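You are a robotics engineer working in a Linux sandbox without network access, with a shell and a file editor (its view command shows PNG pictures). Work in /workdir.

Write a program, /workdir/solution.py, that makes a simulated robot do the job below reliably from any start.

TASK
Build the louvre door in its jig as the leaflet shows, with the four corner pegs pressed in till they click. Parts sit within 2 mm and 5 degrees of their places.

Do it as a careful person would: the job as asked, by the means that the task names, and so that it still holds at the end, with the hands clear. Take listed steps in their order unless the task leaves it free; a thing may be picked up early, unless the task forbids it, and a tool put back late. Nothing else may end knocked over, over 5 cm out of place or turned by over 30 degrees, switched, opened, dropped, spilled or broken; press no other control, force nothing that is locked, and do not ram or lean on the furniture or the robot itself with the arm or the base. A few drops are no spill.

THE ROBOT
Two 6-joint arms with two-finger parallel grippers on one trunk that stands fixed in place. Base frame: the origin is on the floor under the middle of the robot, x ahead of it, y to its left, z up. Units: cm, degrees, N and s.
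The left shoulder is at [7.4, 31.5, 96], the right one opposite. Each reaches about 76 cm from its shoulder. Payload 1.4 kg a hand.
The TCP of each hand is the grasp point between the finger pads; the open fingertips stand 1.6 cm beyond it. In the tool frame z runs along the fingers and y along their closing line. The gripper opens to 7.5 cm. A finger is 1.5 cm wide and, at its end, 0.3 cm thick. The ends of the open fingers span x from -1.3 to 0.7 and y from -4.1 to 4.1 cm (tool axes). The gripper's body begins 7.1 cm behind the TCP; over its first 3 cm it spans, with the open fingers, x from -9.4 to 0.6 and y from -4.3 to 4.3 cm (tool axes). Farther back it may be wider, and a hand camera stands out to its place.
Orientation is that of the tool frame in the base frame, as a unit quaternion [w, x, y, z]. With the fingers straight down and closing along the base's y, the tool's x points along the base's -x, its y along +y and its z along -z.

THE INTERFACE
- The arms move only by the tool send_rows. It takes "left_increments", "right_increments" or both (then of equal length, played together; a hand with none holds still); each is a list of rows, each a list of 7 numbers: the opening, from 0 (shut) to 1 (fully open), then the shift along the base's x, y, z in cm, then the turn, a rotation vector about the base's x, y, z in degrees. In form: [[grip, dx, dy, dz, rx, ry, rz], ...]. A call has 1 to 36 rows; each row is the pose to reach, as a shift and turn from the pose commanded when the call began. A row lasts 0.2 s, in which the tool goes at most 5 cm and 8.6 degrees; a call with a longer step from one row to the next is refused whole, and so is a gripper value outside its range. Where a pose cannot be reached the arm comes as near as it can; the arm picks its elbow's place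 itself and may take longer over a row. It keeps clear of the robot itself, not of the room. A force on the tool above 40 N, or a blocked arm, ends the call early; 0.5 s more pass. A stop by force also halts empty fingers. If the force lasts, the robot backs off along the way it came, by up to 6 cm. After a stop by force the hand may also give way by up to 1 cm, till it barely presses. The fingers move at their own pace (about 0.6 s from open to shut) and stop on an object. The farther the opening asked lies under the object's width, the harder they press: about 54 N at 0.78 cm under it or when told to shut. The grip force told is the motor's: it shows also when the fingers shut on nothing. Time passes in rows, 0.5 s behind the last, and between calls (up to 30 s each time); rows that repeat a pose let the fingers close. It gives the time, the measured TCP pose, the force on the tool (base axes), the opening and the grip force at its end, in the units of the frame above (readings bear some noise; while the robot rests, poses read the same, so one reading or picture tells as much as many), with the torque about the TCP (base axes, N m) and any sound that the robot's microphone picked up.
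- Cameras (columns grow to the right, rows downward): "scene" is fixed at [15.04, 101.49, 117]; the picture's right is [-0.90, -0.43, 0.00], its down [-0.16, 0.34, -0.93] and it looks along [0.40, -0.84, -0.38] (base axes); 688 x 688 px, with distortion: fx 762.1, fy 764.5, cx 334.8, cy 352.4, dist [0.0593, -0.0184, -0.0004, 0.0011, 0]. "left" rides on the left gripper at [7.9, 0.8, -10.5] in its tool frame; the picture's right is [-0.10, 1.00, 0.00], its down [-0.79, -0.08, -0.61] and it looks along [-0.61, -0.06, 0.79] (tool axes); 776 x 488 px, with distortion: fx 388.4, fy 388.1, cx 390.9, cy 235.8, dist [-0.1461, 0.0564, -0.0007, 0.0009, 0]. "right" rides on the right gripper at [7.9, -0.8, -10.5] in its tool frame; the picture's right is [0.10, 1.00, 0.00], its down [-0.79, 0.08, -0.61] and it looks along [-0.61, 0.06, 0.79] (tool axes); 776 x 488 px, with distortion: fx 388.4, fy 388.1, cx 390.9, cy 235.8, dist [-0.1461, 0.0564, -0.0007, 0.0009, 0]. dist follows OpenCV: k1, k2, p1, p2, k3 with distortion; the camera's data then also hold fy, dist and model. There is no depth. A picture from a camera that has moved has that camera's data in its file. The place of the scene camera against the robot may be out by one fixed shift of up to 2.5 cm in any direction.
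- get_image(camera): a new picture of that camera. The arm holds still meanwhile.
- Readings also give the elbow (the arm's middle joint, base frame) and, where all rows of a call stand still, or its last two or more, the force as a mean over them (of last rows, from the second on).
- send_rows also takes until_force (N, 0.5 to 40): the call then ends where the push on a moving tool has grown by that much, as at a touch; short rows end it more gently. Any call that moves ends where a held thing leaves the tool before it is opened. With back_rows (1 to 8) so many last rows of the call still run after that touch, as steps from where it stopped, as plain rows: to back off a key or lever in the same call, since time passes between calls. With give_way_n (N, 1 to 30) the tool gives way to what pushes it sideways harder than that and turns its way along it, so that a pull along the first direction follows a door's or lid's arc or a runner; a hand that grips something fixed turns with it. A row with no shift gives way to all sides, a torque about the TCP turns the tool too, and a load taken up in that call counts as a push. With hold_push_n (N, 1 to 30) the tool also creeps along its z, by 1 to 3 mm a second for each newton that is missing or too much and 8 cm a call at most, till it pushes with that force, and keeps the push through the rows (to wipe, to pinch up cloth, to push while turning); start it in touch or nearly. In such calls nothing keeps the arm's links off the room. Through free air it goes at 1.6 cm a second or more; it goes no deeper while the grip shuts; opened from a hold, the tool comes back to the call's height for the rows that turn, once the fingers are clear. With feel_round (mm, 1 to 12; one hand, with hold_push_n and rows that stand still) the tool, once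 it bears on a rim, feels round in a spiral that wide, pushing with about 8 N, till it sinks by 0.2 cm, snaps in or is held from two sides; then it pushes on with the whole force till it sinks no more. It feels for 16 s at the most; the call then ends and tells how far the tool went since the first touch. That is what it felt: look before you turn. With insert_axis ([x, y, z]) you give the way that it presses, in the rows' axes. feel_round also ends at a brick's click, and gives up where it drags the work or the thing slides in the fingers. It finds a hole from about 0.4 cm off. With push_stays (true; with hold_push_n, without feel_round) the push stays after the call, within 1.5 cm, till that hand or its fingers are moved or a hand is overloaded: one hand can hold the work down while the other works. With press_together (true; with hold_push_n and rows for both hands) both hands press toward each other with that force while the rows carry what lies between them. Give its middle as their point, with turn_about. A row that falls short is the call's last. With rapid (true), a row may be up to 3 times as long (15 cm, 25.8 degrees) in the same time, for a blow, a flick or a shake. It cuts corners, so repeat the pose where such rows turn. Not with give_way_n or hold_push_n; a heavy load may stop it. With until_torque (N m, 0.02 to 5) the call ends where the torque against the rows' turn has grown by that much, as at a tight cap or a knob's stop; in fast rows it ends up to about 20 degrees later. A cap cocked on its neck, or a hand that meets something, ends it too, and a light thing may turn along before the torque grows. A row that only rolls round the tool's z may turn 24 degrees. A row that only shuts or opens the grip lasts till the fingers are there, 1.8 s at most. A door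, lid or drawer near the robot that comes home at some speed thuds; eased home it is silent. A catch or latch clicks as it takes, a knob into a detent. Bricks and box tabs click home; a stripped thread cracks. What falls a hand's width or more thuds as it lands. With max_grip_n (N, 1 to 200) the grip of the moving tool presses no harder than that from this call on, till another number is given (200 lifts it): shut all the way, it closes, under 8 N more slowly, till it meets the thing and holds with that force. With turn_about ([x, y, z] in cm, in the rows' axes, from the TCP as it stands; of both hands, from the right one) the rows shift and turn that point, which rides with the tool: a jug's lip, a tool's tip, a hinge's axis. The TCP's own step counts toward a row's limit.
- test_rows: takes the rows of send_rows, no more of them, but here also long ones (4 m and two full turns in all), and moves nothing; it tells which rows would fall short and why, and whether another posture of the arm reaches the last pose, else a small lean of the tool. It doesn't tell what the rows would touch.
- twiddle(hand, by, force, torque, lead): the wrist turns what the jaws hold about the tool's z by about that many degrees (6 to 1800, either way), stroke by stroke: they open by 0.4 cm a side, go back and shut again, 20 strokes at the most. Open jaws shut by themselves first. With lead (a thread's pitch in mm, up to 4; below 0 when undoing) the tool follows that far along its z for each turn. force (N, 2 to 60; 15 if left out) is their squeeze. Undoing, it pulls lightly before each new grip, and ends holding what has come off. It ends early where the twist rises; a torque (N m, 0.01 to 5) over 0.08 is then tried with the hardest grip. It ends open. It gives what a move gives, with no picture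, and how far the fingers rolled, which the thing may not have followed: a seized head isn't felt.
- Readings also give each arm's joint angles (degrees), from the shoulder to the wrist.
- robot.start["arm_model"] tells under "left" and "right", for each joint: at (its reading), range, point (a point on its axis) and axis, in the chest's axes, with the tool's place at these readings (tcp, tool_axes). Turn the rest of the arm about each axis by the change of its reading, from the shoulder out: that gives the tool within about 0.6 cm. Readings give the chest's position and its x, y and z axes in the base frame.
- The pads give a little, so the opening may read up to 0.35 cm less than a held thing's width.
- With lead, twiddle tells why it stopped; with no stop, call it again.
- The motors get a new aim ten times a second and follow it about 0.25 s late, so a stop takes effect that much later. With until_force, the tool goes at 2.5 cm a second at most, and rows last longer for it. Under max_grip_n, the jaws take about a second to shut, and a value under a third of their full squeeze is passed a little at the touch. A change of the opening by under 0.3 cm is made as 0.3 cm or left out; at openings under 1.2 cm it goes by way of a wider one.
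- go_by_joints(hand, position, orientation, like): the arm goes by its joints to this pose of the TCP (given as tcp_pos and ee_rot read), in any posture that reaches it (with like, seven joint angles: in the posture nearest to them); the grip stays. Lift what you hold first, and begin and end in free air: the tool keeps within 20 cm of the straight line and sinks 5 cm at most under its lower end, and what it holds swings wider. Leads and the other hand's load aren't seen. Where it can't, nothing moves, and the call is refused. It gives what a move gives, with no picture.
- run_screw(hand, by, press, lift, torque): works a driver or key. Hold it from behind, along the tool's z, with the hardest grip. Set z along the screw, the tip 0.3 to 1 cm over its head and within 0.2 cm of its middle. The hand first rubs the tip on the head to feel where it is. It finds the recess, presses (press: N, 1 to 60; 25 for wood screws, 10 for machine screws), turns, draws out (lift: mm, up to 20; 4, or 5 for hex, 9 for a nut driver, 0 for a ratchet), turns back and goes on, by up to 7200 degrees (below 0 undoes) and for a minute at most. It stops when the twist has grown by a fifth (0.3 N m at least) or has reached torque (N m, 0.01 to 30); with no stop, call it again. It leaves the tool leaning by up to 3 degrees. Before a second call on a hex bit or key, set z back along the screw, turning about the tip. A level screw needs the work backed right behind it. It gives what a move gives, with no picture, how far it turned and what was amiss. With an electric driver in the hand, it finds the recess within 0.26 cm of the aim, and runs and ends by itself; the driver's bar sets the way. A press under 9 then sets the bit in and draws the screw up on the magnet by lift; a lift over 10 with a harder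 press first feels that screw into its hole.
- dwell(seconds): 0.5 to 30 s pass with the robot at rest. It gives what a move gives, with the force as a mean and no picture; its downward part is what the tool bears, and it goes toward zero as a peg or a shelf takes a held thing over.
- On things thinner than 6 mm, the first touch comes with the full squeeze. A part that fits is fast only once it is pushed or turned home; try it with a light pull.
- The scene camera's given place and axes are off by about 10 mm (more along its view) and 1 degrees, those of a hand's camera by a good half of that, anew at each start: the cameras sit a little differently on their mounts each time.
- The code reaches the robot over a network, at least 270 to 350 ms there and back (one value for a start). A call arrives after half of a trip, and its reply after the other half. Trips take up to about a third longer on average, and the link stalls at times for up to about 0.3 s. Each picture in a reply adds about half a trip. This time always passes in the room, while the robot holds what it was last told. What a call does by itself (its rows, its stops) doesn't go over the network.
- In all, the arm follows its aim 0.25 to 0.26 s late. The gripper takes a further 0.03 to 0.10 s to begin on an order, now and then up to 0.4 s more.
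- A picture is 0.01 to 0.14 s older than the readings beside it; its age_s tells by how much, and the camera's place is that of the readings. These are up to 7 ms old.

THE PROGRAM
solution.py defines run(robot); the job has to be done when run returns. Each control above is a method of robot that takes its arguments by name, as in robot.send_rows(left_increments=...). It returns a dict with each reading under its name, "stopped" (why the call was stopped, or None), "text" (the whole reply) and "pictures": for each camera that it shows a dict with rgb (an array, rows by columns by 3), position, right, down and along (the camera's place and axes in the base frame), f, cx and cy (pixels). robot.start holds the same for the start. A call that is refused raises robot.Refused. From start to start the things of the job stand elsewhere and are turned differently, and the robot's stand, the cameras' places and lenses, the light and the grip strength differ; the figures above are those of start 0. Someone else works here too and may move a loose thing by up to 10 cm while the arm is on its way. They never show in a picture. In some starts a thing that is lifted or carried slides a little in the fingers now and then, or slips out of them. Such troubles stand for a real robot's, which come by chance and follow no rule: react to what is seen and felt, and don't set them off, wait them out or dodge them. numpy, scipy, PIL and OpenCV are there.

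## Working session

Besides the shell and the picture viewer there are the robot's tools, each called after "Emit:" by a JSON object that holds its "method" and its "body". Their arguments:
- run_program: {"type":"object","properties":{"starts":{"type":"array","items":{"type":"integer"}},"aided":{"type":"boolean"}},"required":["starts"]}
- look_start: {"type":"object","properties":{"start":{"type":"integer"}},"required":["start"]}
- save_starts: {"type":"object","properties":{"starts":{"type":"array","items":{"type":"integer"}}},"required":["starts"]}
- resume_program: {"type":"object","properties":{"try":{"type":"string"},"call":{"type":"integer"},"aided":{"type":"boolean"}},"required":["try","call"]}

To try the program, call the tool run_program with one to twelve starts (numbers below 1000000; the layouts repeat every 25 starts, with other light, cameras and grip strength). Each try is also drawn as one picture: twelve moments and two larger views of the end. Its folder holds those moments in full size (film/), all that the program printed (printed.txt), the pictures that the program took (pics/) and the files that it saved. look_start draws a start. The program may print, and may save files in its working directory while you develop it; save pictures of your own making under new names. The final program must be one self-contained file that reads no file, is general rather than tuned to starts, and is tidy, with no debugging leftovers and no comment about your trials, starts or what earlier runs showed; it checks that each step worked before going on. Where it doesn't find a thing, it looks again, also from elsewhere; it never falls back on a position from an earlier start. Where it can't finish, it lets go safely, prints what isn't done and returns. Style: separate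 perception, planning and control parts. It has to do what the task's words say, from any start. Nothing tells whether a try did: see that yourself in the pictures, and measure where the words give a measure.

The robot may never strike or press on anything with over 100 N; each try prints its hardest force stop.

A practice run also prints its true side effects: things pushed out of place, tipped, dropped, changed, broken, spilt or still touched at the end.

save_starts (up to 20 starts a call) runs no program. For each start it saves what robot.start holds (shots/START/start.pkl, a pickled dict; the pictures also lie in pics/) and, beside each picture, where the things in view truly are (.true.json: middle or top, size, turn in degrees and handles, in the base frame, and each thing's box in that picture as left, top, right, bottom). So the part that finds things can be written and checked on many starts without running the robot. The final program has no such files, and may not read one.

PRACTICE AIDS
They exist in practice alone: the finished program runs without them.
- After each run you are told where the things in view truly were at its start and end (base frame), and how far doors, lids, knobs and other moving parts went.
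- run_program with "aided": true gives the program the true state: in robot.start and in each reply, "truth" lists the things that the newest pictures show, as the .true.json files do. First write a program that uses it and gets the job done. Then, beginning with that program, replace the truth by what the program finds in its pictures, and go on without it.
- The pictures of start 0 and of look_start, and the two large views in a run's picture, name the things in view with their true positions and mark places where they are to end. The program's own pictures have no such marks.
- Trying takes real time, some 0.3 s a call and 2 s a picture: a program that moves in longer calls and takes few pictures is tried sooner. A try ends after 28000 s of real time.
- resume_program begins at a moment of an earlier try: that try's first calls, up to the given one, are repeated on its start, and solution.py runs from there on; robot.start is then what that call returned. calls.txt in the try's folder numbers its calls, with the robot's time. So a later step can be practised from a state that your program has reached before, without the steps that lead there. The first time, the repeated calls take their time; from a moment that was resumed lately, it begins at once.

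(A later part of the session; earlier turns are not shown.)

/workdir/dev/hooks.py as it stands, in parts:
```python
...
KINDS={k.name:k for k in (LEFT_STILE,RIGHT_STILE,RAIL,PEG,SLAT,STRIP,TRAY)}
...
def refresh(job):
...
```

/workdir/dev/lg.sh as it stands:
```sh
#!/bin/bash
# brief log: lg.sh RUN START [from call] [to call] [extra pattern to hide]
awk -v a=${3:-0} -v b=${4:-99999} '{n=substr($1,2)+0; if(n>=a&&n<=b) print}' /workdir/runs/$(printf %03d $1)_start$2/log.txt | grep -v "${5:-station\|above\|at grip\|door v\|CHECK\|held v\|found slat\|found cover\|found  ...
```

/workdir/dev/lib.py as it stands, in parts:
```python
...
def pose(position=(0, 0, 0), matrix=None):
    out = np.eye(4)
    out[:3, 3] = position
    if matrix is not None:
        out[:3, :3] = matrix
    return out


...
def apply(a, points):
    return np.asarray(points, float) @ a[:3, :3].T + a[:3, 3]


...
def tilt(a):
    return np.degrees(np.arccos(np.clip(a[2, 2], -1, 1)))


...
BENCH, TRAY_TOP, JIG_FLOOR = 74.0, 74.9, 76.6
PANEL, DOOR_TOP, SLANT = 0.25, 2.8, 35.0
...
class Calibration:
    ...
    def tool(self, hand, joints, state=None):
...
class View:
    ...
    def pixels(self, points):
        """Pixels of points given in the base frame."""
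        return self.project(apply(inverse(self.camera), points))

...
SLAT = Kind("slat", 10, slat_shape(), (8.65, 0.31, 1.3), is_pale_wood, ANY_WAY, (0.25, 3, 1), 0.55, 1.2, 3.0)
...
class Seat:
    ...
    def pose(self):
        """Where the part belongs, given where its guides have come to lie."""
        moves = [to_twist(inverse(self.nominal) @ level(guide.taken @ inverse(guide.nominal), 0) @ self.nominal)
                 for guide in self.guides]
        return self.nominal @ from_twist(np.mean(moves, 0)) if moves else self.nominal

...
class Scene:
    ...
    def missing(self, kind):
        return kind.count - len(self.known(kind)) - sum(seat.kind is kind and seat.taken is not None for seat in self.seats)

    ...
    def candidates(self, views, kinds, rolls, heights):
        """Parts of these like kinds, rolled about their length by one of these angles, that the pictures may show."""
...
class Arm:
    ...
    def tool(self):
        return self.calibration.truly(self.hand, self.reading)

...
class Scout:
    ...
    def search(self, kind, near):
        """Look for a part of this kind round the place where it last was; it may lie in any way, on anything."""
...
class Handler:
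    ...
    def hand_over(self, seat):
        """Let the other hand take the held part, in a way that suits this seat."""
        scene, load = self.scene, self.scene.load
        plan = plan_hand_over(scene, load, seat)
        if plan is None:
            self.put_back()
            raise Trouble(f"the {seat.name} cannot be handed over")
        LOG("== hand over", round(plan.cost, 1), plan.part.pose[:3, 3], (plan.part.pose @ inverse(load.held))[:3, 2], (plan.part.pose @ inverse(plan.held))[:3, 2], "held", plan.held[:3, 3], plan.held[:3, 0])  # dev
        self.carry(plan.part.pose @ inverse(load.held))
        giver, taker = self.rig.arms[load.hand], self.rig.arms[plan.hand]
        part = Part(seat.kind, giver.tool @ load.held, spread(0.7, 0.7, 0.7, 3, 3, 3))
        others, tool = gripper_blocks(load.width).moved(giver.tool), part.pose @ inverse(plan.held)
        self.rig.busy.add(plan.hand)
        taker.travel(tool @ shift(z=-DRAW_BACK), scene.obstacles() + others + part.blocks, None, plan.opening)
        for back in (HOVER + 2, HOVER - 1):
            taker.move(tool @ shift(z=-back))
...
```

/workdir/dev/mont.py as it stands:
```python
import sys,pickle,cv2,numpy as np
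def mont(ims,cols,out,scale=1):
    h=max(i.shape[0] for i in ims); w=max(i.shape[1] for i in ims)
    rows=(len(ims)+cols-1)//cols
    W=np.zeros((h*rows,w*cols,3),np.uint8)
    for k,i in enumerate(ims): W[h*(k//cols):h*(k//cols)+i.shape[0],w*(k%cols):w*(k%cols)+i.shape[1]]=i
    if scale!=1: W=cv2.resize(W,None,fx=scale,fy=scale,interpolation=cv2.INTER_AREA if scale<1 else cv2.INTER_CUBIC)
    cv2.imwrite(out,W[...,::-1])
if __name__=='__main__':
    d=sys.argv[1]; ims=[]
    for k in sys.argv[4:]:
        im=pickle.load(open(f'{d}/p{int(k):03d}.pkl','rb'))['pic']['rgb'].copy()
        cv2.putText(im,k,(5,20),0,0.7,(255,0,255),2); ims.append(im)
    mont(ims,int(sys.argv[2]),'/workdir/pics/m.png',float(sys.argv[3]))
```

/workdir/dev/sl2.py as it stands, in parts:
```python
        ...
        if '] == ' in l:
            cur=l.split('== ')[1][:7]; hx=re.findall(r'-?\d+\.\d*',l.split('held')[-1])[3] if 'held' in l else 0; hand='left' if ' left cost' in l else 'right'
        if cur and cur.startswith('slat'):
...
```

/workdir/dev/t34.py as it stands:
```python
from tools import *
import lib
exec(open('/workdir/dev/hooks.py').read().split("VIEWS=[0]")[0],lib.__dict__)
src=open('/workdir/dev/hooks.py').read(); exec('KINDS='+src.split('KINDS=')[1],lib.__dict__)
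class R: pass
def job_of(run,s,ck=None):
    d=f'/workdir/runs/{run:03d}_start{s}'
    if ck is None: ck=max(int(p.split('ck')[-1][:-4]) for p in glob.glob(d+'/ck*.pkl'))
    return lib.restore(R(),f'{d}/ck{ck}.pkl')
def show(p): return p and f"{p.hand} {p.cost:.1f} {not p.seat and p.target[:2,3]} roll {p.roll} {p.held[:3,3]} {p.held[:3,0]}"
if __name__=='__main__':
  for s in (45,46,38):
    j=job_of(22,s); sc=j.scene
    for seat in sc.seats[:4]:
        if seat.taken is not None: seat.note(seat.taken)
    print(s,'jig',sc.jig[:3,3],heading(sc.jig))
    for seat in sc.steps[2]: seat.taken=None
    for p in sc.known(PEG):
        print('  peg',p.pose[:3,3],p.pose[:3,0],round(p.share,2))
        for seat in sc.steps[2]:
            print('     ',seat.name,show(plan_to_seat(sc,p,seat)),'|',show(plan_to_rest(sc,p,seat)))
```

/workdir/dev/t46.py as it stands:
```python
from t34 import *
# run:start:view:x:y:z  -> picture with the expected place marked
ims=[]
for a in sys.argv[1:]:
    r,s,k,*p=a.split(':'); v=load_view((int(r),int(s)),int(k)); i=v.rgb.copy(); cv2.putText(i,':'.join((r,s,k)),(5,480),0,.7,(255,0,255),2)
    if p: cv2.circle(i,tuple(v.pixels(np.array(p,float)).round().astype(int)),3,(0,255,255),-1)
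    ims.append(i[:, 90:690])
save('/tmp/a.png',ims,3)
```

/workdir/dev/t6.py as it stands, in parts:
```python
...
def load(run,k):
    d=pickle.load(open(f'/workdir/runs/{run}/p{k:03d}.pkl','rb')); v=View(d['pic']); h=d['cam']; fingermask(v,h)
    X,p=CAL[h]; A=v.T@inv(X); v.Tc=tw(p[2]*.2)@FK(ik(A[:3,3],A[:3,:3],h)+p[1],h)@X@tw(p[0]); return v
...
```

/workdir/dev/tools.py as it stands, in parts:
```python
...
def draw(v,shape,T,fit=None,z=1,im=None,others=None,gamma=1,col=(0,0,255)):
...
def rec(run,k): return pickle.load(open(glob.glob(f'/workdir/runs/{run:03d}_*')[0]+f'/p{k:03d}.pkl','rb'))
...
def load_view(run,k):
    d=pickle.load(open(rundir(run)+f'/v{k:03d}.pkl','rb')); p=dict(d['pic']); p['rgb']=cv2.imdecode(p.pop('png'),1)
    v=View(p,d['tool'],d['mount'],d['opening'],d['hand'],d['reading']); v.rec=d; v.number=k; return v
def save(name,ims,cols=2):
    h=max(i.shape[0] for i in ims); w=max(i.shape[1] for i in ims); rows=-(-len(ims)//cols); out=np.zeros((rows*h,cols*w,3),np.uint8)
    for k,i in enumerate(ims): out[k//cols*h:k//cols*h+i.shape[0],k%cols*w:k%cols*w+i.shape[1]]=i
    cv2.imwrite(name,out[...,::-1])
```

```bash
cd /workdir/dev && cat tools.py | head -60; cat t60.py
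```

```text
import sys,pickle,glob,json,time
sys.path.insert(0,'/workdir/dev')
from lib import *
import lib
from mont import mont
np.set_printoptions(precision=2,suppress=True,linewidth=200)
def q2R(q): return Rotation.from_quat([q[1],q[2],q[3],q[0]]).as_matrix()
def start(s): return pickle.load(open(f'/workdir/shots/{s}/start.pkl','rb'))
def given_mount(st,h): return inverse(pose(st[h+'_tcp_pos'],q2R(st[h+'_ee_rot'])))@picture_pose(st['pictures'][h])
def draw(v,shape,T,fit=None,z=1,im=None,others=None,gamma=1,col=(0,0,255)):
    if im is None:
        im=v.rgb if gamma==1 else (255*(v.rgb/255.)**gamma).astype(np.uint8)
        im=cv2.resize(im,None,fx=z,fy=z,interpolation=cv2.INTER_CUBIC)
    seen,pts,px,al=visible_edges(v,shape,T,others)
    hit=dict(zip(fit.seen,fit.hits)) if fit is not None else None
    for i,p,t,fr in zip(seen,(px+.5)*z-.5,al*max(2,z),v.free[v.indices(px)]):
        if not fr: continue
        c=col if hit is None or hit.get(i,False) else (255,0,255)
        cv2.line(im,tuple(((p-t)*16).astype(int)),tuple(((p+t)*16).astype(int)),c,1,cv2.LINE_AA,4)
    return im
def fit_params(items,P,keys,reach=3,iters=6,verbose=True):
    """items: dicts with view, build(P), pose, guess, cov, others."""
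    for it in range(iters):
        H=np.eye(len(keys))*2.;b=np.zeros(len(keys))
        for d in items:
            v=d['view'];S=d['build'](P)
            f=refine_pose(v,S,d['pose'],d['guess'],d['cov'],d.get('others'),(reach,)); d['pose']=T=f.pose; d['fit']=f
            seen,pts,px,al=visible_edges(v,S,T,d.get('others')); k=v.free[v.indices(px)]; seen,pts,px,al=seen[k],pts[k],px[k],al[k]
            if len(seen)<6: continue
            n,off,st=edge_peaks(v,px,al,reach); ap=np.sqrt(st)*np.exp(-.5*(off/(reach*.5))**2); j=ap.argmax(1); r=np.arange(len(j)); e=off[r,j]
            w=(ap[r,j]>1e-3)/(1+(e/(reach/3))**2)**2
            eye=(inverse(T)@v.camera)[:3,3]
            Jp=np.stack([((v.pixels(apply(T@from_twist(s),pts))-px)*n).sum(1) for s in np.eye(6)*.01],1)/.01
            Jm=np.stack([((v.pixels(apply(T,d['build']({**P,k:P[k]+.01}).edges(eye)[0][seen]))-px)*n).sum(1) for k in keys],1)/.01
            K0=np.linalg.inv(d['cov']); A=Jp.T@(Jp*w[:,None])+K0; B=Jp.T@(Jm*w[:,None]); K=np.linalg.solve(A,B)
            H+=Jm.T@(Jm*w[:,None])-B.T@K; b+=Jm.T@(w*e)-K.T@(Jp.T@(w*e)-K0@to_twist(inverse(d['guess'])@T))
        for k,x in zip(keys,np.linalg.solve(H,b)): P[k]+=float(x)
    if verbose: print({k:round(P[k],3) for k in keys},'share',np.mean([d['fit'].share for d in items]).round(2))

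def fit_groups(groups,P,keys,reach=3,iters=6,prior=2.):
    """groups: dicts with pose, guess, cov, looks=[(view, build, others)]"""
    n=len(keys)
    for it in range(iters):
        H=np.eye(n)*prior;b=np.zeros(n);back=[];res=[]
        for g in groups:
            T=g['pose'];K0=np.linalg.inv(g['cov']);A=K0.copy();B=np.zeros((6,n));a=-K0@to_twist(inverse(g['guess'])@T)
            for v,build,others in g['looks']:
                S=build(P); seen,pts,px,al=visible_edges(v,S,T,others); k=v.free[v.indices(px)]; seen,pts,px,al=seen[k],pts[k],px[k],al[k]
                if len(seen)<6: continue
                nn,off,st=edge_peaks(v,px,al,reach); ap=np.sqrt(st)*np.exp(-.5*(off/(reach*.5))**2); j=ap.argmax(1); r=np.arange(len(j)); e=off[r,j]
                ok=ap[r,j]>1e-3; w=ok/(1+(e/(reach/3))**2)**2; res.append(np.where(ok,e,9))
                eye=(inverse(T)@v.camera)[:3,3]
                Jp=np.stack([((v.pixels(apply(T@from_twist(s),pts))-px)*nn).sum(1) for s in np.eye(6)*.01],1)/.01
                Jm=np.stack([((v.pixels(apply(T,build({**P,k:P[k]+.01}).edges(eye)[0][seen]))-px)*nn).sum(1) for k in keys],1)/.01 if n else np.zeros((len(e),0))
                A+=Jp.T@(Jp*w[:,None]);B+=Jp.T@(Jm*w[:,None]);a+=Jp.T@(w*e);H+=Jm.T@(Jm*w[:,None]);b+=Jm.T@(w*e)
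            K=np.linalg.solve(A,B);H-=B.T@K;b-=K.T@a;back.append((np.linalg.solve(A,a),K))
        d=np.linalg.solve(H,b)
        for k,x in zip(keys,d): P[k]+=float(x)
        for g,(x,K) in zip(groups,back): g['pose']=g['pose']@from_twist(x-K@d)
    e=np.concatenate(res); sd=np.sqrt(np.diag(np.linalg.inv(H)))
from t34 import *
# run:start:view -> zoom round the fingertips
ims=[]
for a in sys.argv[1:]:
    r,s,k=a.split(':'); v=load_view((int(r),int(s)),int(k))
    c=v.pixels(apply(v.tool,np.array([0,0,2.0]))).round().astype(int)
    i=v.rgb[max(0,c[1]-110):c[1]+70,c[0]-90:c[0]+90]; i=cv2.resize(i,None,fx=3,fy=3,interpolation=cv2.INTER_CUBIC); cv2.putText(i,a,(5,20),0,.7,(255,0,255),2)
    ims.append(i)
save('/tmp/a.png',ims,3)
```

```bash
cd /workdir/dev && sed -n 60,100p tools.py; cat > t73.py <<'EOF'
from t34 import *
# zoom on the held slat's visible end with the model drawn: run:start:view (held as known AFTER that view = next view's record)
ims=[]
for a in sys.argv[1:]:
    r,s,k,n=map(int,a.split(':')); v=load_view((r,s),k)
    held=pickle.load(open(f'/workdir/runs/{r:03d}_start{s}/v{n:03d}.pkl','rb'))['load']
    T=v.tool@held; z=6
    im=draw(v,SLAT.shape,T,z=z)
    e=max((1,-1),key=lambda e:apply(held,(e*8.6,0,0))[0])
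    c=(v.pixels(apply(T,np.array([e*8.6,0,0])))*z).round().astype(int)
    i=im[max(0,c[1]-250):max(0,c[1]-250)+480,c[0]-200:c[0]+200].copy(); cv2.putText(i,a,(5,470),0,.7,(255,0,255),2); ims.append(i)
save('/tmp/a.png',ims,4)
EOF
python3 t73.py 42:139:160:161 42:139:161:161 42:139:166:167 42:139:167:167 42:139:173:174 42:139:174:174 42:139:180:181 42:139:181:181
```

```text
    e=np.concatenate(res); sd=np.sqrt(np.diag(np.linalg.inv(H)))
    print(' '.join(f'{k}={P[k]:.3f}({s:.2f})' for k,s in zip(keys,sd)),'share',np.mean(np.abs(e)<1.3).round(2),'rms',np.sqrt(np.mean(e[np.abs(e)<1.3]**2)).round(2))
def rec(run,k): return pickle.load(open(glob.glob(f'/workdir/runs/{run:03d}_*')[0]+f'/p{k:03d}.pkl','rb'))
def read_tool(r):
    h=r['cam']; return pose(r['read'][h+'_tcp_pos'],q2R(r['read'][h+'_ee_rot']))
def true_mount(s,h):
    st=start(s); X=given_mount(st,h); c=carry_spread(spread(.3,.3,.8,.35,.35,.35),X)
    f=locate(View(st['pictures'][h],np.eye(4),X),finger_shape(h,st[h+'_gripper_width']),np.eye(4),c,searches=4)
    return inverse(f.pose)@X
def run_views(run,s,ks):
    M={h:true_mount(s,h) for h in HANDS}; out={}
    for k in ks:
        r=rec(run,k); h=r['cam']; out[k]=View(r['pic'],picture_pose(r['pic'])@inverse(given_mount(start(s),h)),M[h],r['read'][h+'_gripper_width'])
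    return out
def truth(s):
    th={}
    for c in ['scene','right','left']:
        for t in json.load(open(f'/workdir/shots/{s}/pics/000_{c}.true.json'))['things']: th[(t['name'],tuple(t['centre']))]=t
    return [t for k,t in sorted(th.items())]
def true_pose(t): return pose((*t['centre'][:2],t['foot_top_z'][0]),rot(z=t['yaw']+(90 if t['size'][1]>t['size'][0] else 0)))
def crop(v,box,z,gamma=1):
    x0,y0,x1,y1=box; return cv2.resize((255*(v.rgb[y0:y1,x0:x1]/255.)**gamma).astype(np.uint8),None,fx=z,fy=z,interpolation=cv2.INTER_CUBIC)
def rundir(run): return glob.glob(f"/workdir/runs/{run:03d}_*")[0] if isinstance(run,int) else f"/workdir/runs/{run[0]:03d}_start{run[1]}"
def load_view(run,k):
    d=pickle.load(open(rundir(run)+f'/v{k:03d}.pkl','rb')); p=dict(d['pic']); p['rgb']=cv2.imdecode(p.pop('png'),1)
    v=View(p,d['tool'],d['mount'],d['opening'],d['hand'],d['reading']); v.rec=d; v.number=k; return v
def save(name,ims,cols=2):
    h=max(i.shape[0] for i in ims); w=max(i.shape[1] for i in ims); rows=-(-len(ims)//cols); out=np.zeros((rows*h,cols*w,3),np.uint8)
    for k,i in enumerate(ims): out[k//cols*h:k//cols*h+i.shape[0],k%cols*w:k%cols*w+i.shape[1]]=i
    cv2.imwrite(name,out[...,::-1])
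```

View /tmp/a.png

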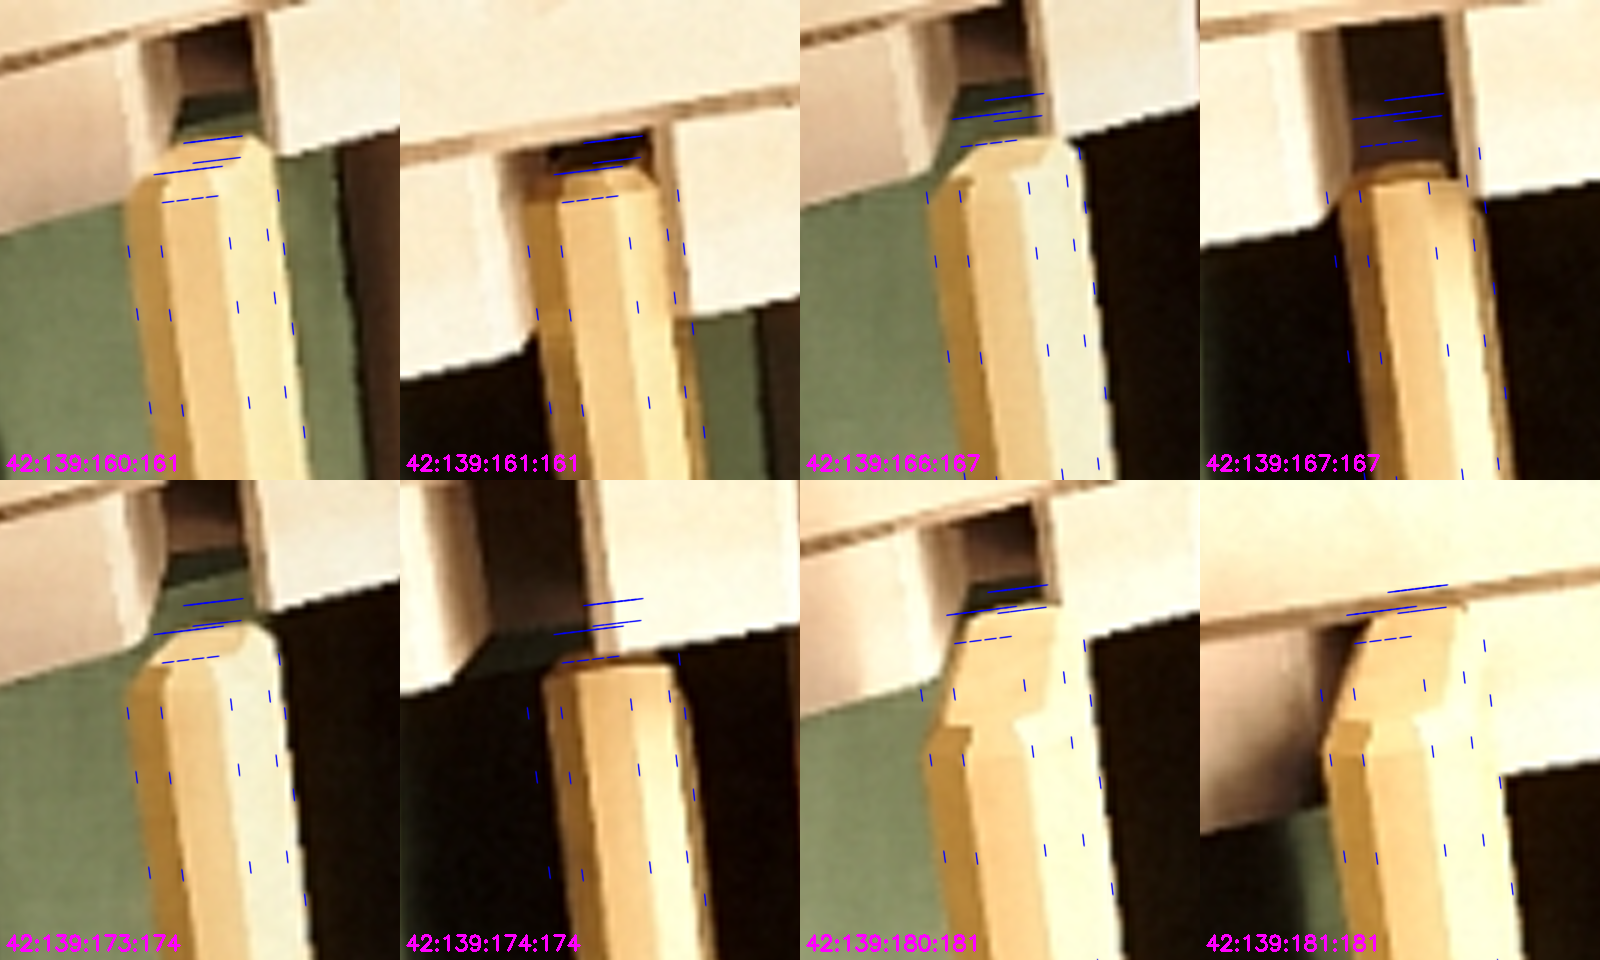

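```bash
cd /workdir && dev/lg.sh 42 139 600 790 "door v\|station\|above\|in seat\|review\|CHECK\|light\|strained" | head -60; cd dev; python3 t46.py 42:139:164 42:139:171 42:139:178 42:139:185 42:139:179 42:139:180
```

```text
[602] RESULT slat 1 v163 (87, 0.88, ([-0. , 0.05, 0.01, 0.04, -0.01, -0.04]), (-0.01))
[602] == slat 2 left cost 0.4 to seat [31.59 28.03 76.38] roll 0 held [-3. 0. 1.5] [ 1. -0. 0.09]
[604] either 122 0.80 120 0.79 gain -3 [-0.08 0.12 0.11 0.48 0.16 0.14]
[604] part v164 122 0.8 [-0.08 0.12 0.09 0.5 0.3 0.15]
[606] at grip [-0.02 0.1 -0.11 -0.19 -0.01 0.12]
[612] either 34 0.56 37 0.60 gain 4 [ 0.15 -0.01 0.03 0.21 1.27 0.18]
[612] held v166 n=34 s=0.56 [ 0.16 -0. 0.03 0.19 0.55 0.04] 
[621] DEPTH slat 2 0.66 0.86
[626] either 39 0.64 43 0.70 gain 6 [-0.26 0.02 0.18 0.65 2.88 -0.51]
[626] held v169 n=39 s=0.64 [-0.21 0.01 -0.01 0.5 0.21 -0.59] 
[636] laid v170 (133, 0.87, ([-0.36, 0.08, -0.05, 0.14, 0. , -0.03]))
[636] found slat [31.4 27.64 76.47] yaw 89 tilt 1 share 0.86
[636] TROUBLE the slat 2 does not go in
[636] == slat 2 left cost 0.4 to seat [31.4 27.64 76.47] roll 0 held [-3. 0. 1.5] [ 1. -0. 0.09]
[638] either 122 0.80 122 0.80 gain 0 [-0.02 -0.03 0.07 0.18 -0.08 -0.1 ]
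[638] part v171 122 0.8 [-0.02 -0.02 0.06 0.17 -0.04 -0.09]
[641] at grip [-0.01 -0.05 0.04 -0.04 -0.11 -0.03]
[647] either 34 0.56 39 0.63 gain 7 [-0.01 -0. 0.13 0.25 3.03 0.07]
[647] held v173 n=34 s=0.56 [ 0.06 -0.01 -0. 0.39 0.18 0. ] 
[654] DEPTH slat 2 0.66 0.84
[659] either 40 0.66 43 0.72 gain 5 [-0.15 0.01 0.31 0.65 3.43 -0.49]
[659] held v176 n=40 s=0.66 [-0.09 0.02 0.02 0.45 0.44 -0.61] 
[665] laid v177 (51, 0.63, ([-0.15, 0.03, -0.02, 0.01, -0.01, 1.69]))
[665] found slat [31.4 27.49 76.53] yaw 90 tilt 1 share 0.62
[665] TROUBLE the slat 2 does not go in
[665] == slat 2 left cost 0.4 to seat [31.4 27.49 76.53] roll 0 held [-3. 0. 1.5] [ 1. -0. 0.09]
[667] either 125 0.82 125 0.82 gain 0 [-0.03 0.05 -0.13 0.19 -0.05 0.03]
[667] part v178 125 0.82 [-0.03 0.05 -0.11 0.2 -0.17 0.03]
[670] at grip [-0.02 -0.16 0.1 0.19 -0.09 0.35]
[676] either 41 0.67 44 0.72 gain 5 [ 0.13 -0. 0.48 -0.36 1.91 0.39]
[676] held v180 n=41 s=0.67 [ 0.14 0.02 0.07 -0.44 0.59 0.3 ] 
[684] DEPTH slat 2 1.27 1.53
[689] either 36 0.59 38 0.62 gain 3 [-0.15 0.02 -0.61 -0.34 -7.72 -0.3 ]
[689] held v183 n=36 s=0.59 [ 0. -0.01 -0. -0.46 -0.35 0.08] 
[697] laid v184 (89, 0.82, ([-0.01, 0.09, 0. , 0.41, 0.5 , -1.76]))
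[697] found slat [31.27 27.47 76.42] yaw 89 tilt 2 share 0.80
[697] TROUBLE the slat 2 does not go in
[697] == slat 2 left cost 0.4 to seat [31.27 27.47 76.42] roll 0 held [-3. -0. 1.5] [ 1. -0. 0.09]
[699] either 137 0.90 137 0.90 gain 0 [-0.01 -0.02 -0.01 0.43 0.17 0.04]
[699] part v185 137 0.9 [-0.01 -0.02 -0.01 0.43 0.16 0.04]
[702] at grip [ 0.01 -0. -0.09 0.13 -0.26 -0.19]
[708] either 44 0.72 43 0.70 gain -2 [ 0.13 0.01 -0.17 0.46 0.14 0.07]
[708] held v187 n=44 s=0.72 [ 0.14 0.01 -0.01 0.46 0.06 -0.02] 
[715] DEPTH slat 2 0.68 0.9
[720] either 38 0.62 43 0.70 gain 8 [-0.15 0.01 0.28 0.47 3.27 -0.45]
[720] held v190 n=38 s=0.62 [-0.09 0.01 0.01 0.41 0.41 -0.49] 
[728] laid v191 (126, 0.83, ([-0.35, 0.03, 0.03, -0.3 , 0.07, 0.02]))
[728] found slat [31.26 27.15 76.42] yaw 89 tilt 2 share 0.82
[728] TROUBLE the slat 2 does not go in
[728] == slat 2 left cost 0.4 to seat [31.26 27.15 76.42] roll 0 held [-3. 0. 1.5] [ 1. -0. 0.09]
[730] either 132 0.87 129 0.85 gain -5 [-0.04 0.01 -0.06 -0.53 0.24 0.17]
[730] part v192 132 0.87 [-0.05 0.04 -0.09 0.41 0.4 0.17]
[733] at grip [-0.03 -0.03 -0.04 0.22 0.14 -0.18]
[739] either 46 0.75 49 0.79 gain 4 [ 0.19 0.02 -0.06 0.12 -0.1 -0. ]
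[739] held v194 n=46 s=0.75 [ 0.2 0.02 -0. 0.16 -0.04 -0.01] 
[747] DEPTH slat 2 0.95 1.16
[752] either 37 0.62 36 0.59 gain -2 [-0.14 0. 0.01 0.32 2.51 -0.29]
[752] held v197 n=37 s=0.62 [-0.08 0. -0.02 0.38 0. -0.44] 
[759] laid v198 (133, 0.88, ([-0.27, 0.11, -0.03, 0.91, 0.33, -0.02]))
[759] found slat [31.14 26.87 76.33] yaw 89 tilt 3 share 0.85
```

View /tmp/a.png

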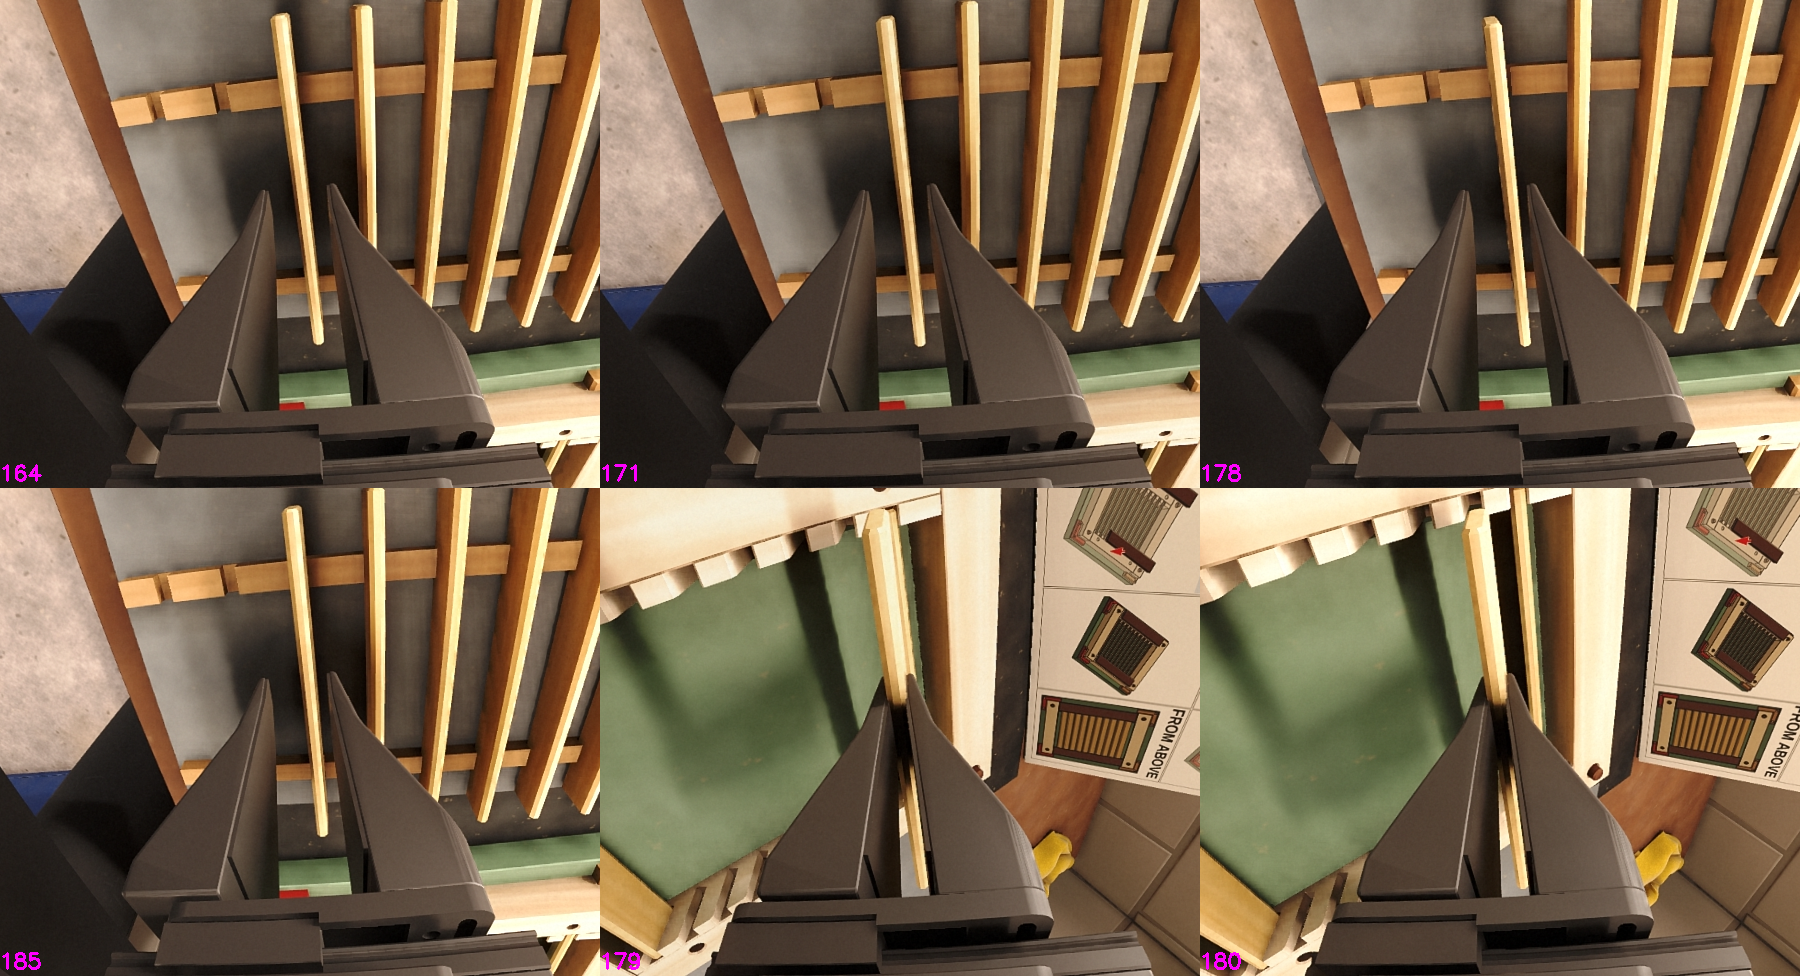

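```bash
cd /workdir/dev && python3 t46.py 42:158:182 42:158:183 42:158:184 42:158:206 42:158:207 42:158:208; ls ../runs/042_start158/ck*
```

```text
../runs/042_start158/ck1092.pkl
../runs/042_start158/ck123.pkl
../runs/042_start158/ck151.pkl
../runs/042_start158/ck199.pkl
../runs/042_start158/ck231.pkl
../runs/042_start158/ck342.pkl
../runs/042_start158/ck407.pkl
../runs/042_start158/ck469.pkl
../runs/042_start158/ck53.pkl
../runs/042_start158/ck530.pkl
../runs/042_start158/ck592.pkl
../runs/042_start158/ck621.pkl
../runs/042_start158/ck651.pkl
../runs/042_start158/ck680.pkl
../runs/042_start158/ck711.pkl
../runs/042_start158/ck738.pkl
../runs/042_start158/ck765.pkl
../runs/042_start158/ck802.pkl
```

View /tmp/a.png

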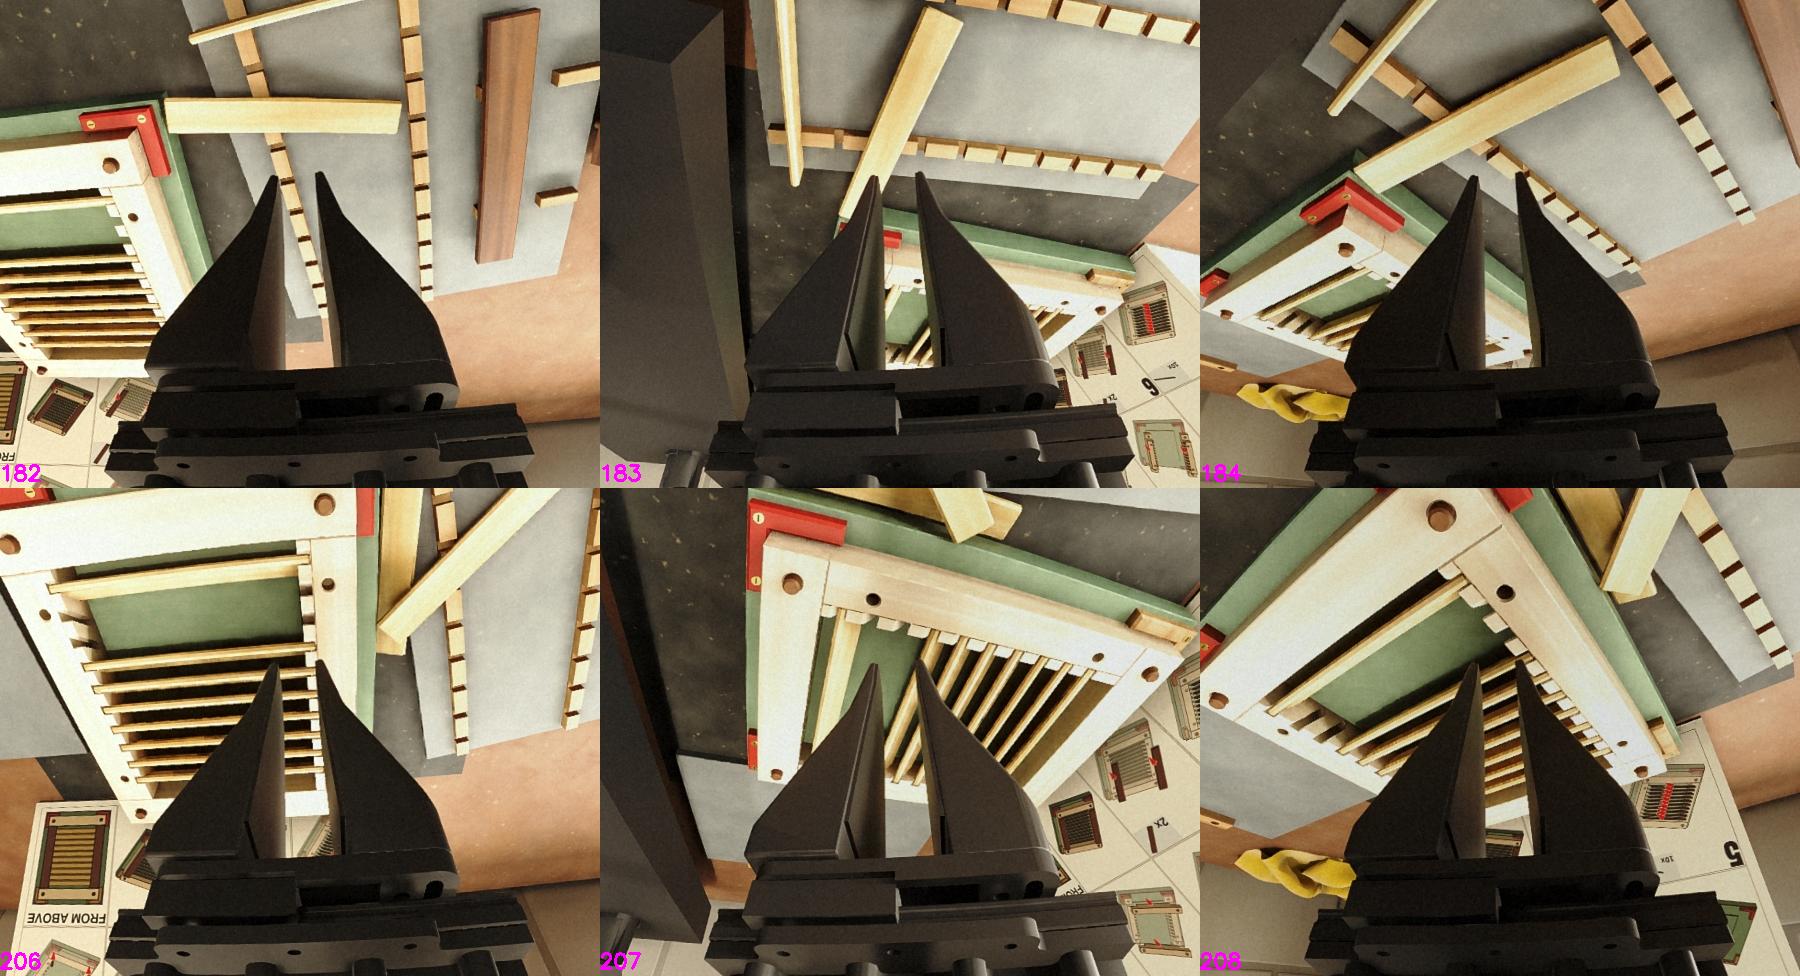

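```bash
cd /workdir && cat > dev/lost.py <<'EOF'
import re,sys,glob,pickle,os
out=[]
for d in sorted(glob.glob('/workdir/runs/0[2-9]*')):
    if not os.path.exists(d+'/log.txt'): continue
    L=open(d+'/log.txt').read().split('\n'); n=0
    for i,l in enumerate(L):
        if ' LOST ' in l:
            prev=[x for x in L[max(0,i-3):i]]
            why='slip' if any('left the tool' in x for x in prev) else 'width' if 'width' in prev[-1] else 'part' if 'part v' in prev[-1] else 'seat' if 'RESULT' in prev[-1] else 'laid' if 'laid' in prev[-1] else 'drop'
            nxt=next((x for x in L[i+1:i+4] if 'found' in x),'')
            if why in('slip','drop','seat','laid') : print(d[-12:],re.sub(' +',' ',l)[:70],why,'|',re.sub(' +',' ',nxt)[6:80])
EOF
python3 dev/lost.py | tail -70
```

```text
/024_start45 [406] LOST a peg was lost [31.57 5.86 77.47] drop | found peg [31.72 5.84 77.6 ] yaw 152 tilt 2 share 0.81
/029_start76 [998] LOST a cover strip was lost [47.17 62.08 75.99] drop |  found cover strip [47.21 62.68 76.07] yaw -1 tilt 93 share 0.73
034_start108 [444] LOST a peg was lost [37.94 15.88 87.14] slip | found peg [38.03 12.13 77.44] yaw 121 tilt 1 share 0.90
/034_start84 [658] LOST a slat was lost [50.04 3.05 78.25] seat | found slat [49.13 15.85 77.39] yaw -1 tilt 4 share 0.67
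036_start127 [1108] LOST a slat was lost [41.31 16.16 82.86] slip |  found slat [42.85 16.45 78.54] yaw 95 tilt 4 share 0.81
036_start127 [1122] LOST a slat was lost [43.66 15.86 83.01] slip |  found slat [38.97 16.21 78.52] yaw 95 tilt 1 share 0.72
036_start127 [1137] LOST a slat was lost [39.27 15.95 78.37] slip |  found slat [38.86 16.1 78.51] yaw 95 tilt 7 share 0.84
036_start127 [1162] LOST a slat was lost [32.16 15.27 80.37] slip |  found slat [32.58 15.71 79.27] yaw 94 tilt 4 share 0.78
040_start129 [636] LOST a peg was lost [35.21 -0.74 77.42] laid | found peg [34.82 -0.62 77.59] yaw 79 tilt 0 share 0.95
041_start135 [195] LOST a rail was lost [ 38.17 -23.58 80.7 ] slip | found rail [ 37.57 -23.07 76.19] yaw 175 tilt 1 share 0.94
041_start138 [164] LOST a right stile was lost [ 45.83 -10.07 85.76] slip | found right stile [ 47.45 -13.82 76.34] yaw -7 tilt 0 share 0.88
041_start138 [317] LOST a peg was lost [37.29 0.25 83.78] slip | found peg [35.16 0.2 77.55] yaw 149 tilt 2 share 0.95
042_start139 [1327] LOST a cover strip was lost [43.93 28.38 85.64] slip |  found cover strip [40. 35.28 76.41] yaw -1 tilt 32 share 0.86
042_start140 [495] LOST a peg was lost [ 64.71 -32.06 75.61] laid | found peg [ 66.69 -32.27 75.46] yaw 98 tilt 2 share 0.61
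042_start158 [559] LOST a slat was lost [25.47 40.07 80.95] slip | found slat [25.93 39.79 76.12] yaw 97 tilt 1 share 0.74
042_start158 [812] LOST a slat was lost [27.42 37.38 86.62] slip | found slat [44.21 29.4 78.15] yaw -1 tilt 2 share 0.61
042_start158 [899] LOST a slat was lost [35.16 21.35 87.83] slip | found slat [46.51 13.57 80.68] yaw 90 tilt 4 share 0.57
```

```bash
cd /workdir/dev && cat > stray.py <<'EOF'
from t34 import *
import re,os
def case(run,s,call,nviews=3):
    """scene and search views after the LOST at this call"""
    d=f'/workdir/runs/{run:03d}_start{s}'
    ck=max(c for c in (int(p.split('ck')[-1][:-4]) for p in glob.glob(d+'/ck*.pkl')) if c<=call)
    j=job_of(run,s,ck); lib.refresh(j); sc=j.scene
    L=[l for l in open(d+'/log.txt') if l.startswith('[') and ck<=int(l[1:l.index(']')])<=call]
    name=re.search(r'LOST a (.*) was lost',[l for l in L if 'LOST' in l][-1]).group(1); kind=lib.KINDS[name]
    for l in L:
        if '] == ' in l and 'cost' in l and 'hand over' not in l:
            p=np.array(re.findall(r'-?\d+\.\d*',l.split('[')[2].split(']')[0]),float)
            sc.parts=[q for q in sc.parts if np.linalg.norm(q.pose[:3,3]-p)>0.3]
    ks=[]
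    for f in sorted(glob.glob(d+'/v*.pkl')):
        r=pickle.load(open(f,'rb'))
        if r['call']>call: ks.append(int(f[-7:-4]))
        if len(ks)==nviews: break
    views=[load_view((run,s),k) for k in ks]
    sc.calibration.state,sc.calibration.cov=views[0].rec['cal']
    return j,sc,kind,views
CASES=[(42,158,812),(42,158,899),(42,158,559),(42,139,1327),(41,138,164),(41,138,317),(41,135,195),(42,140,495),(42,157,417),(42,157,494),(36,127,1108),(36,127,1162),(34,108,444),(34,84,658),(29,76,998)]
def line(p): return f"{p.pose[:3,3]} x {p.pose[:3,0]} tilt {tilt(p.pose):.0f} share {p.share:.2f} looks {p.looks} merit {p.merit:.0f}"
if __name__=='__main__':
  for c in [CASES[int(a)] for a in sys.argv[1:]] or CASES:
    t=time.time(); j,sc,kind,views=case(*c)
    supports = np.array([BENCH, TRAY_TOP, 76.0, JIG_FLOOR + PANEL, 77.7, JIG_FLOOR + DOOR_TOP])
    parts=[p for rolls,h in kind.lies for p in sc.candidates(views,(kind,),rolls,supports+h)]
    print(c,kind.name,'missing',sc.missing(kind),[v.number for v in views],len(parts),f'{time.time()-t:.0f}s')
    for p in sorted(parts,key=lambda p:-p.merit)[:4]: print('    ',line(p))
EOF
(python3 stray.py 0 1 2 3 4 5 6 > /tmp/o1 2>&1 &) ; python3 stray.py 7 8 9 10 11 12 13 14 > /tmp/o2 2>&1; sleep 20; cat /tmp/o1 /tmp/o2
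```

```text
(42, 140, 495) peg missing 1 [118, 119, 120] 22 3s
     [ 70.21 -22.09  79.91] x [-0.17  0.98  0.06] tilt 3 share 0.68 looks 2 merit 30
     [ 67.66 -31.78  73.82] x [-0.09  1.   -0.01] tilt 1 share 0.67 looks 3 merit 23
     [ 66.76 -31.96  74.48] x [-0.08  1.   -0.03] tilt 2 share 0.54 looks 1 merit 12
     [ 66.54 -32.28  75.09] x [-0.06  1.   -0.05] tilt 3 share 0.50 looks 3 merit 12
(42, 157, 417) peg missing 1 [105, 106, 107] 45 5s
     [ 34.89 -30.48  75.61] x [-0.34  0.94 -0.04] tilt 2 share 0.83 looks 3 merit 79
     [ 34.5  -30.53  76.23] x [-0.33  0.94 -0.04] tilt 2 share 0.78 looks 3 merit 69
     [ 33.93 -30.5   77.15] x [-0.38  0.92  0.05] tilt 3 share 0.58 looks 3 merit 29
     [ 27.   -43.26  74.01] x [0. 1. 0.] tilt 0 share 0.63 looks 0 merit 6
(42, 157, 494) peg missing 1 [124, 125, 126] 96 9s
     [ 26.92 -37.59  73.95] x [ 0.01  1.   -0.  ] tilt 0 share 0.59 looks 1 merit 8
     [ 26.92 -37.59  73.95] x [ 0.01  1.   -0.  ] tilt 0 share 0.59 looks 1 merit 8
     [ 30.75 -26.6   74.06] x [-0.08  1.    0.04] tilt 3 share 0.52 looks 1 merit 7
     [ 26.55 -30.24  74.01] x [0. 1. 0.] tilt 0 share 0.54 looks 0 merit 6
(36, 127, 1108) slat missing 0 [254, 255, 256] 0 1s
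(36, 127, 1162) slat missing 0 [268, 269, 270] 0 0s
(34, 108, 444) peg missing 1 [101, 102, 103] 85 8s
     [38.03 12.12 77.44] x [-0.52  0.86 -0.02] tilt 1 share 0.90 looks 3 merit 118
     [53.94 -6.17 79.34] x [0.   1.   0.01] tilt 1 share 0.79 looks 1 merit 21
     [53.96 -6.21 79.33] x [-0.    1.    0.01] tilt 1 share 0.78 looks 1 merit 21
     [45.09 35.72 74.89] x [-0.01  1.   -0.1 ] tilt 6 share 0.70 looks 2 merit 21
(34, 84, 658) slat missing 1 [142, 143, 144] 147 21s
     [49.32  2.18 78.01] x [ 0.06  1.   -0.02] tilt 88 share 0.64 looks 3 merit 114
     [49.35  2.13 78.  ] x [ 0.05  1.   -0.01] tilt 88 share 0.62 looks 3 merit 106
     [49.18  2.24 78.23] x [ 0.08  1.   -0.05] tilt 88 share 0.63 looks 3 merit 105
     [49.36  2.17 77.98] x [ 0.05  1.   -0.01] tilt 88 share 0.61 looks 2 merit 98
(29, 76, 998) cover strip missing 1 [206, 207, 208] 118 31s
     [47.   62.68 75.89] x [ 1. -0.  0.] tilt 86 share 0.81 looks 3 merit 130
     [46.74 63.07 76.59] x [ 1.   -0.01 -0.03] tilt 93 share 0.58 looks 3 merit 53
     [43.3  62.99 75.55] x [ 1.   -0.01 -0.02] tilt 104 share 0.60 looks 3 merit 46
     [46.05 64.66 74.91] x [ 1.   -0.01 -0.04] tilt 41 share 0.51 looks 3 merit 19
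```

```bash
sleep 60; cat /tmp/o1
```

```text
(42, 158, 812) slat missing 1 [182, 183, 184] 163 28s
     [26.82 36.06 76.27] x [ 0.12  0.99 -0.05] tilt 88 share 0.66 looks 3 merit 175
     [26.82 36.06 76.26] x [ 0.12  0.99 -0.05] tilt 88 share 0.66 looks 3 merit 173
     [26.81 36.06 76.27] x [ 0.12  0.99 -0.05] tilt 88 share 0.66 looks 3 merit 172
     [26.7  36.17 76.68] x [ 0.11  0.99 -0.03] tilt 88 share 0.66 looks 3 merit 172
(42, 158, 899) slat missing 2 [206, 207, 208] 160 22s
     [38.92 25.67 76.96] x [ 1.   -0.02 -0.  ] tilt 85 share 0.69 looks 3 merit 105
     [32.17 33.64 75.64] x [-0.71  0.7  -0.01] tilt 89 share 0.73 looks 3 merit 95
     [31.9  13.56 79.51] x [0.01 1.   0.01] tilt 88 share 0.57 looks 3 merit 86
     [36.   12.83 80.83] x [ 0.02  1.   -0.  ] tilt 1 share 0.58 looks 3 merit 84
(42, 158, 559) slat missing 1 [126, 127, 128] 98 14s
     [25.93 39.8  76.12] x [-0.13  0.99  0.01] tilt 1 share 0.75 looks 3 merit 239
     [38.71 26.56 77.34] x [-1.    0.02 -0.01] tilt 91 share 0.58 looks 3 merit 64
     [46.75 27.15 78.02] x [-1.    0.02 -0.  ] tilt 92 share 0.62 looks 2 merit 63
     [34.47 26.7  79.44] x [ 1.   -0.01  0.  ] tilt 87 share 0.56 looks 3 merit 62
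(42, 139, 1327) cover strip missing 1 [331, 332, 333] 107 21s
     [40.   35.28 76.41] x [ 1.   -0.02 -0.01] tilt 32 share 0.86 looks 3 merit 86
     [40.16 35.28 76.19] x [-1.    0.02  0.01] tilt 32 share 0.75 looks 3 merit 66
     [37.87 44.89 77.21] x [-1.    0.02 -0.  ] tilt 0 share 0.92 looks 2 merit 46
     [40.97 33.83 75.83] x [ 1.   -0.01 -0.  ] tilt 9 share 0.61 looks 3 merit 38
(41, 138, 164) right stile missing 1 [39, 40, 41] 68 32s
     [ 47.45 -13.82  76.34] x [ 0.99 -0.13 -0.  ] tilt 0 share 0.88 looks 3 merit 313
     [ 46.97 -14.23  76.51] x [ 0.99 -0.13 -0.  ] tilt 90 share 0.57 looks 3 merit 50
     [ 46.97 -14.25  76.52] x [ 0.99 -0.13 -0.  ] tilt 91 share 0.56 looks 3 merit 46
     [ 46.97 -14.25  76.52] x [ 0.99 -0.13 -0.  ] tilt 90 share 0.55 looks 3 merit 42
(41, 138, 317) peg missing 4 [86, 87, 88] 159 12s
     [35.16  0.2  77.55] x [-0.86  0.51 -0.03] tilt 2 share 0.95 looks 3 merit 108
     [34.91  0.6  78.46] x [-0.85  0.52  0.09] tilt 5 share 0.66 looks 3 merit 54
     [29.11 -8.64 77.74] x [ 1.    0.06 -0.02] tilt 1 share 0.72 looks 1 merit 16
     [49.72 32.74 75.74] x [-0.03  1.    0.  ] tilt 0 share 0.73 looks 1 merit 9
(41, 135, 195) rail missing 1 [50, 51, 52] 76 23s
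     [ 37.57 -23.07  76.11] x [-1.    0.09 -0.01] tilt 1 share 0.94 looks 3 merit 227
     [35.04 -5.08 79.32] x [1. 0. 0.] tilt 179 share 0.55 looks 3 merit 44
     [ 37.76 -23.55  75.97] x [-1.    0.08  0.  ] tilt 90 share 0.57 looks 3 merit 41
     [ 37.8  -23.52  75.98] x [-1.    0.08  0.01] tilt 91 share 0.55 looks 3 merit 38
```

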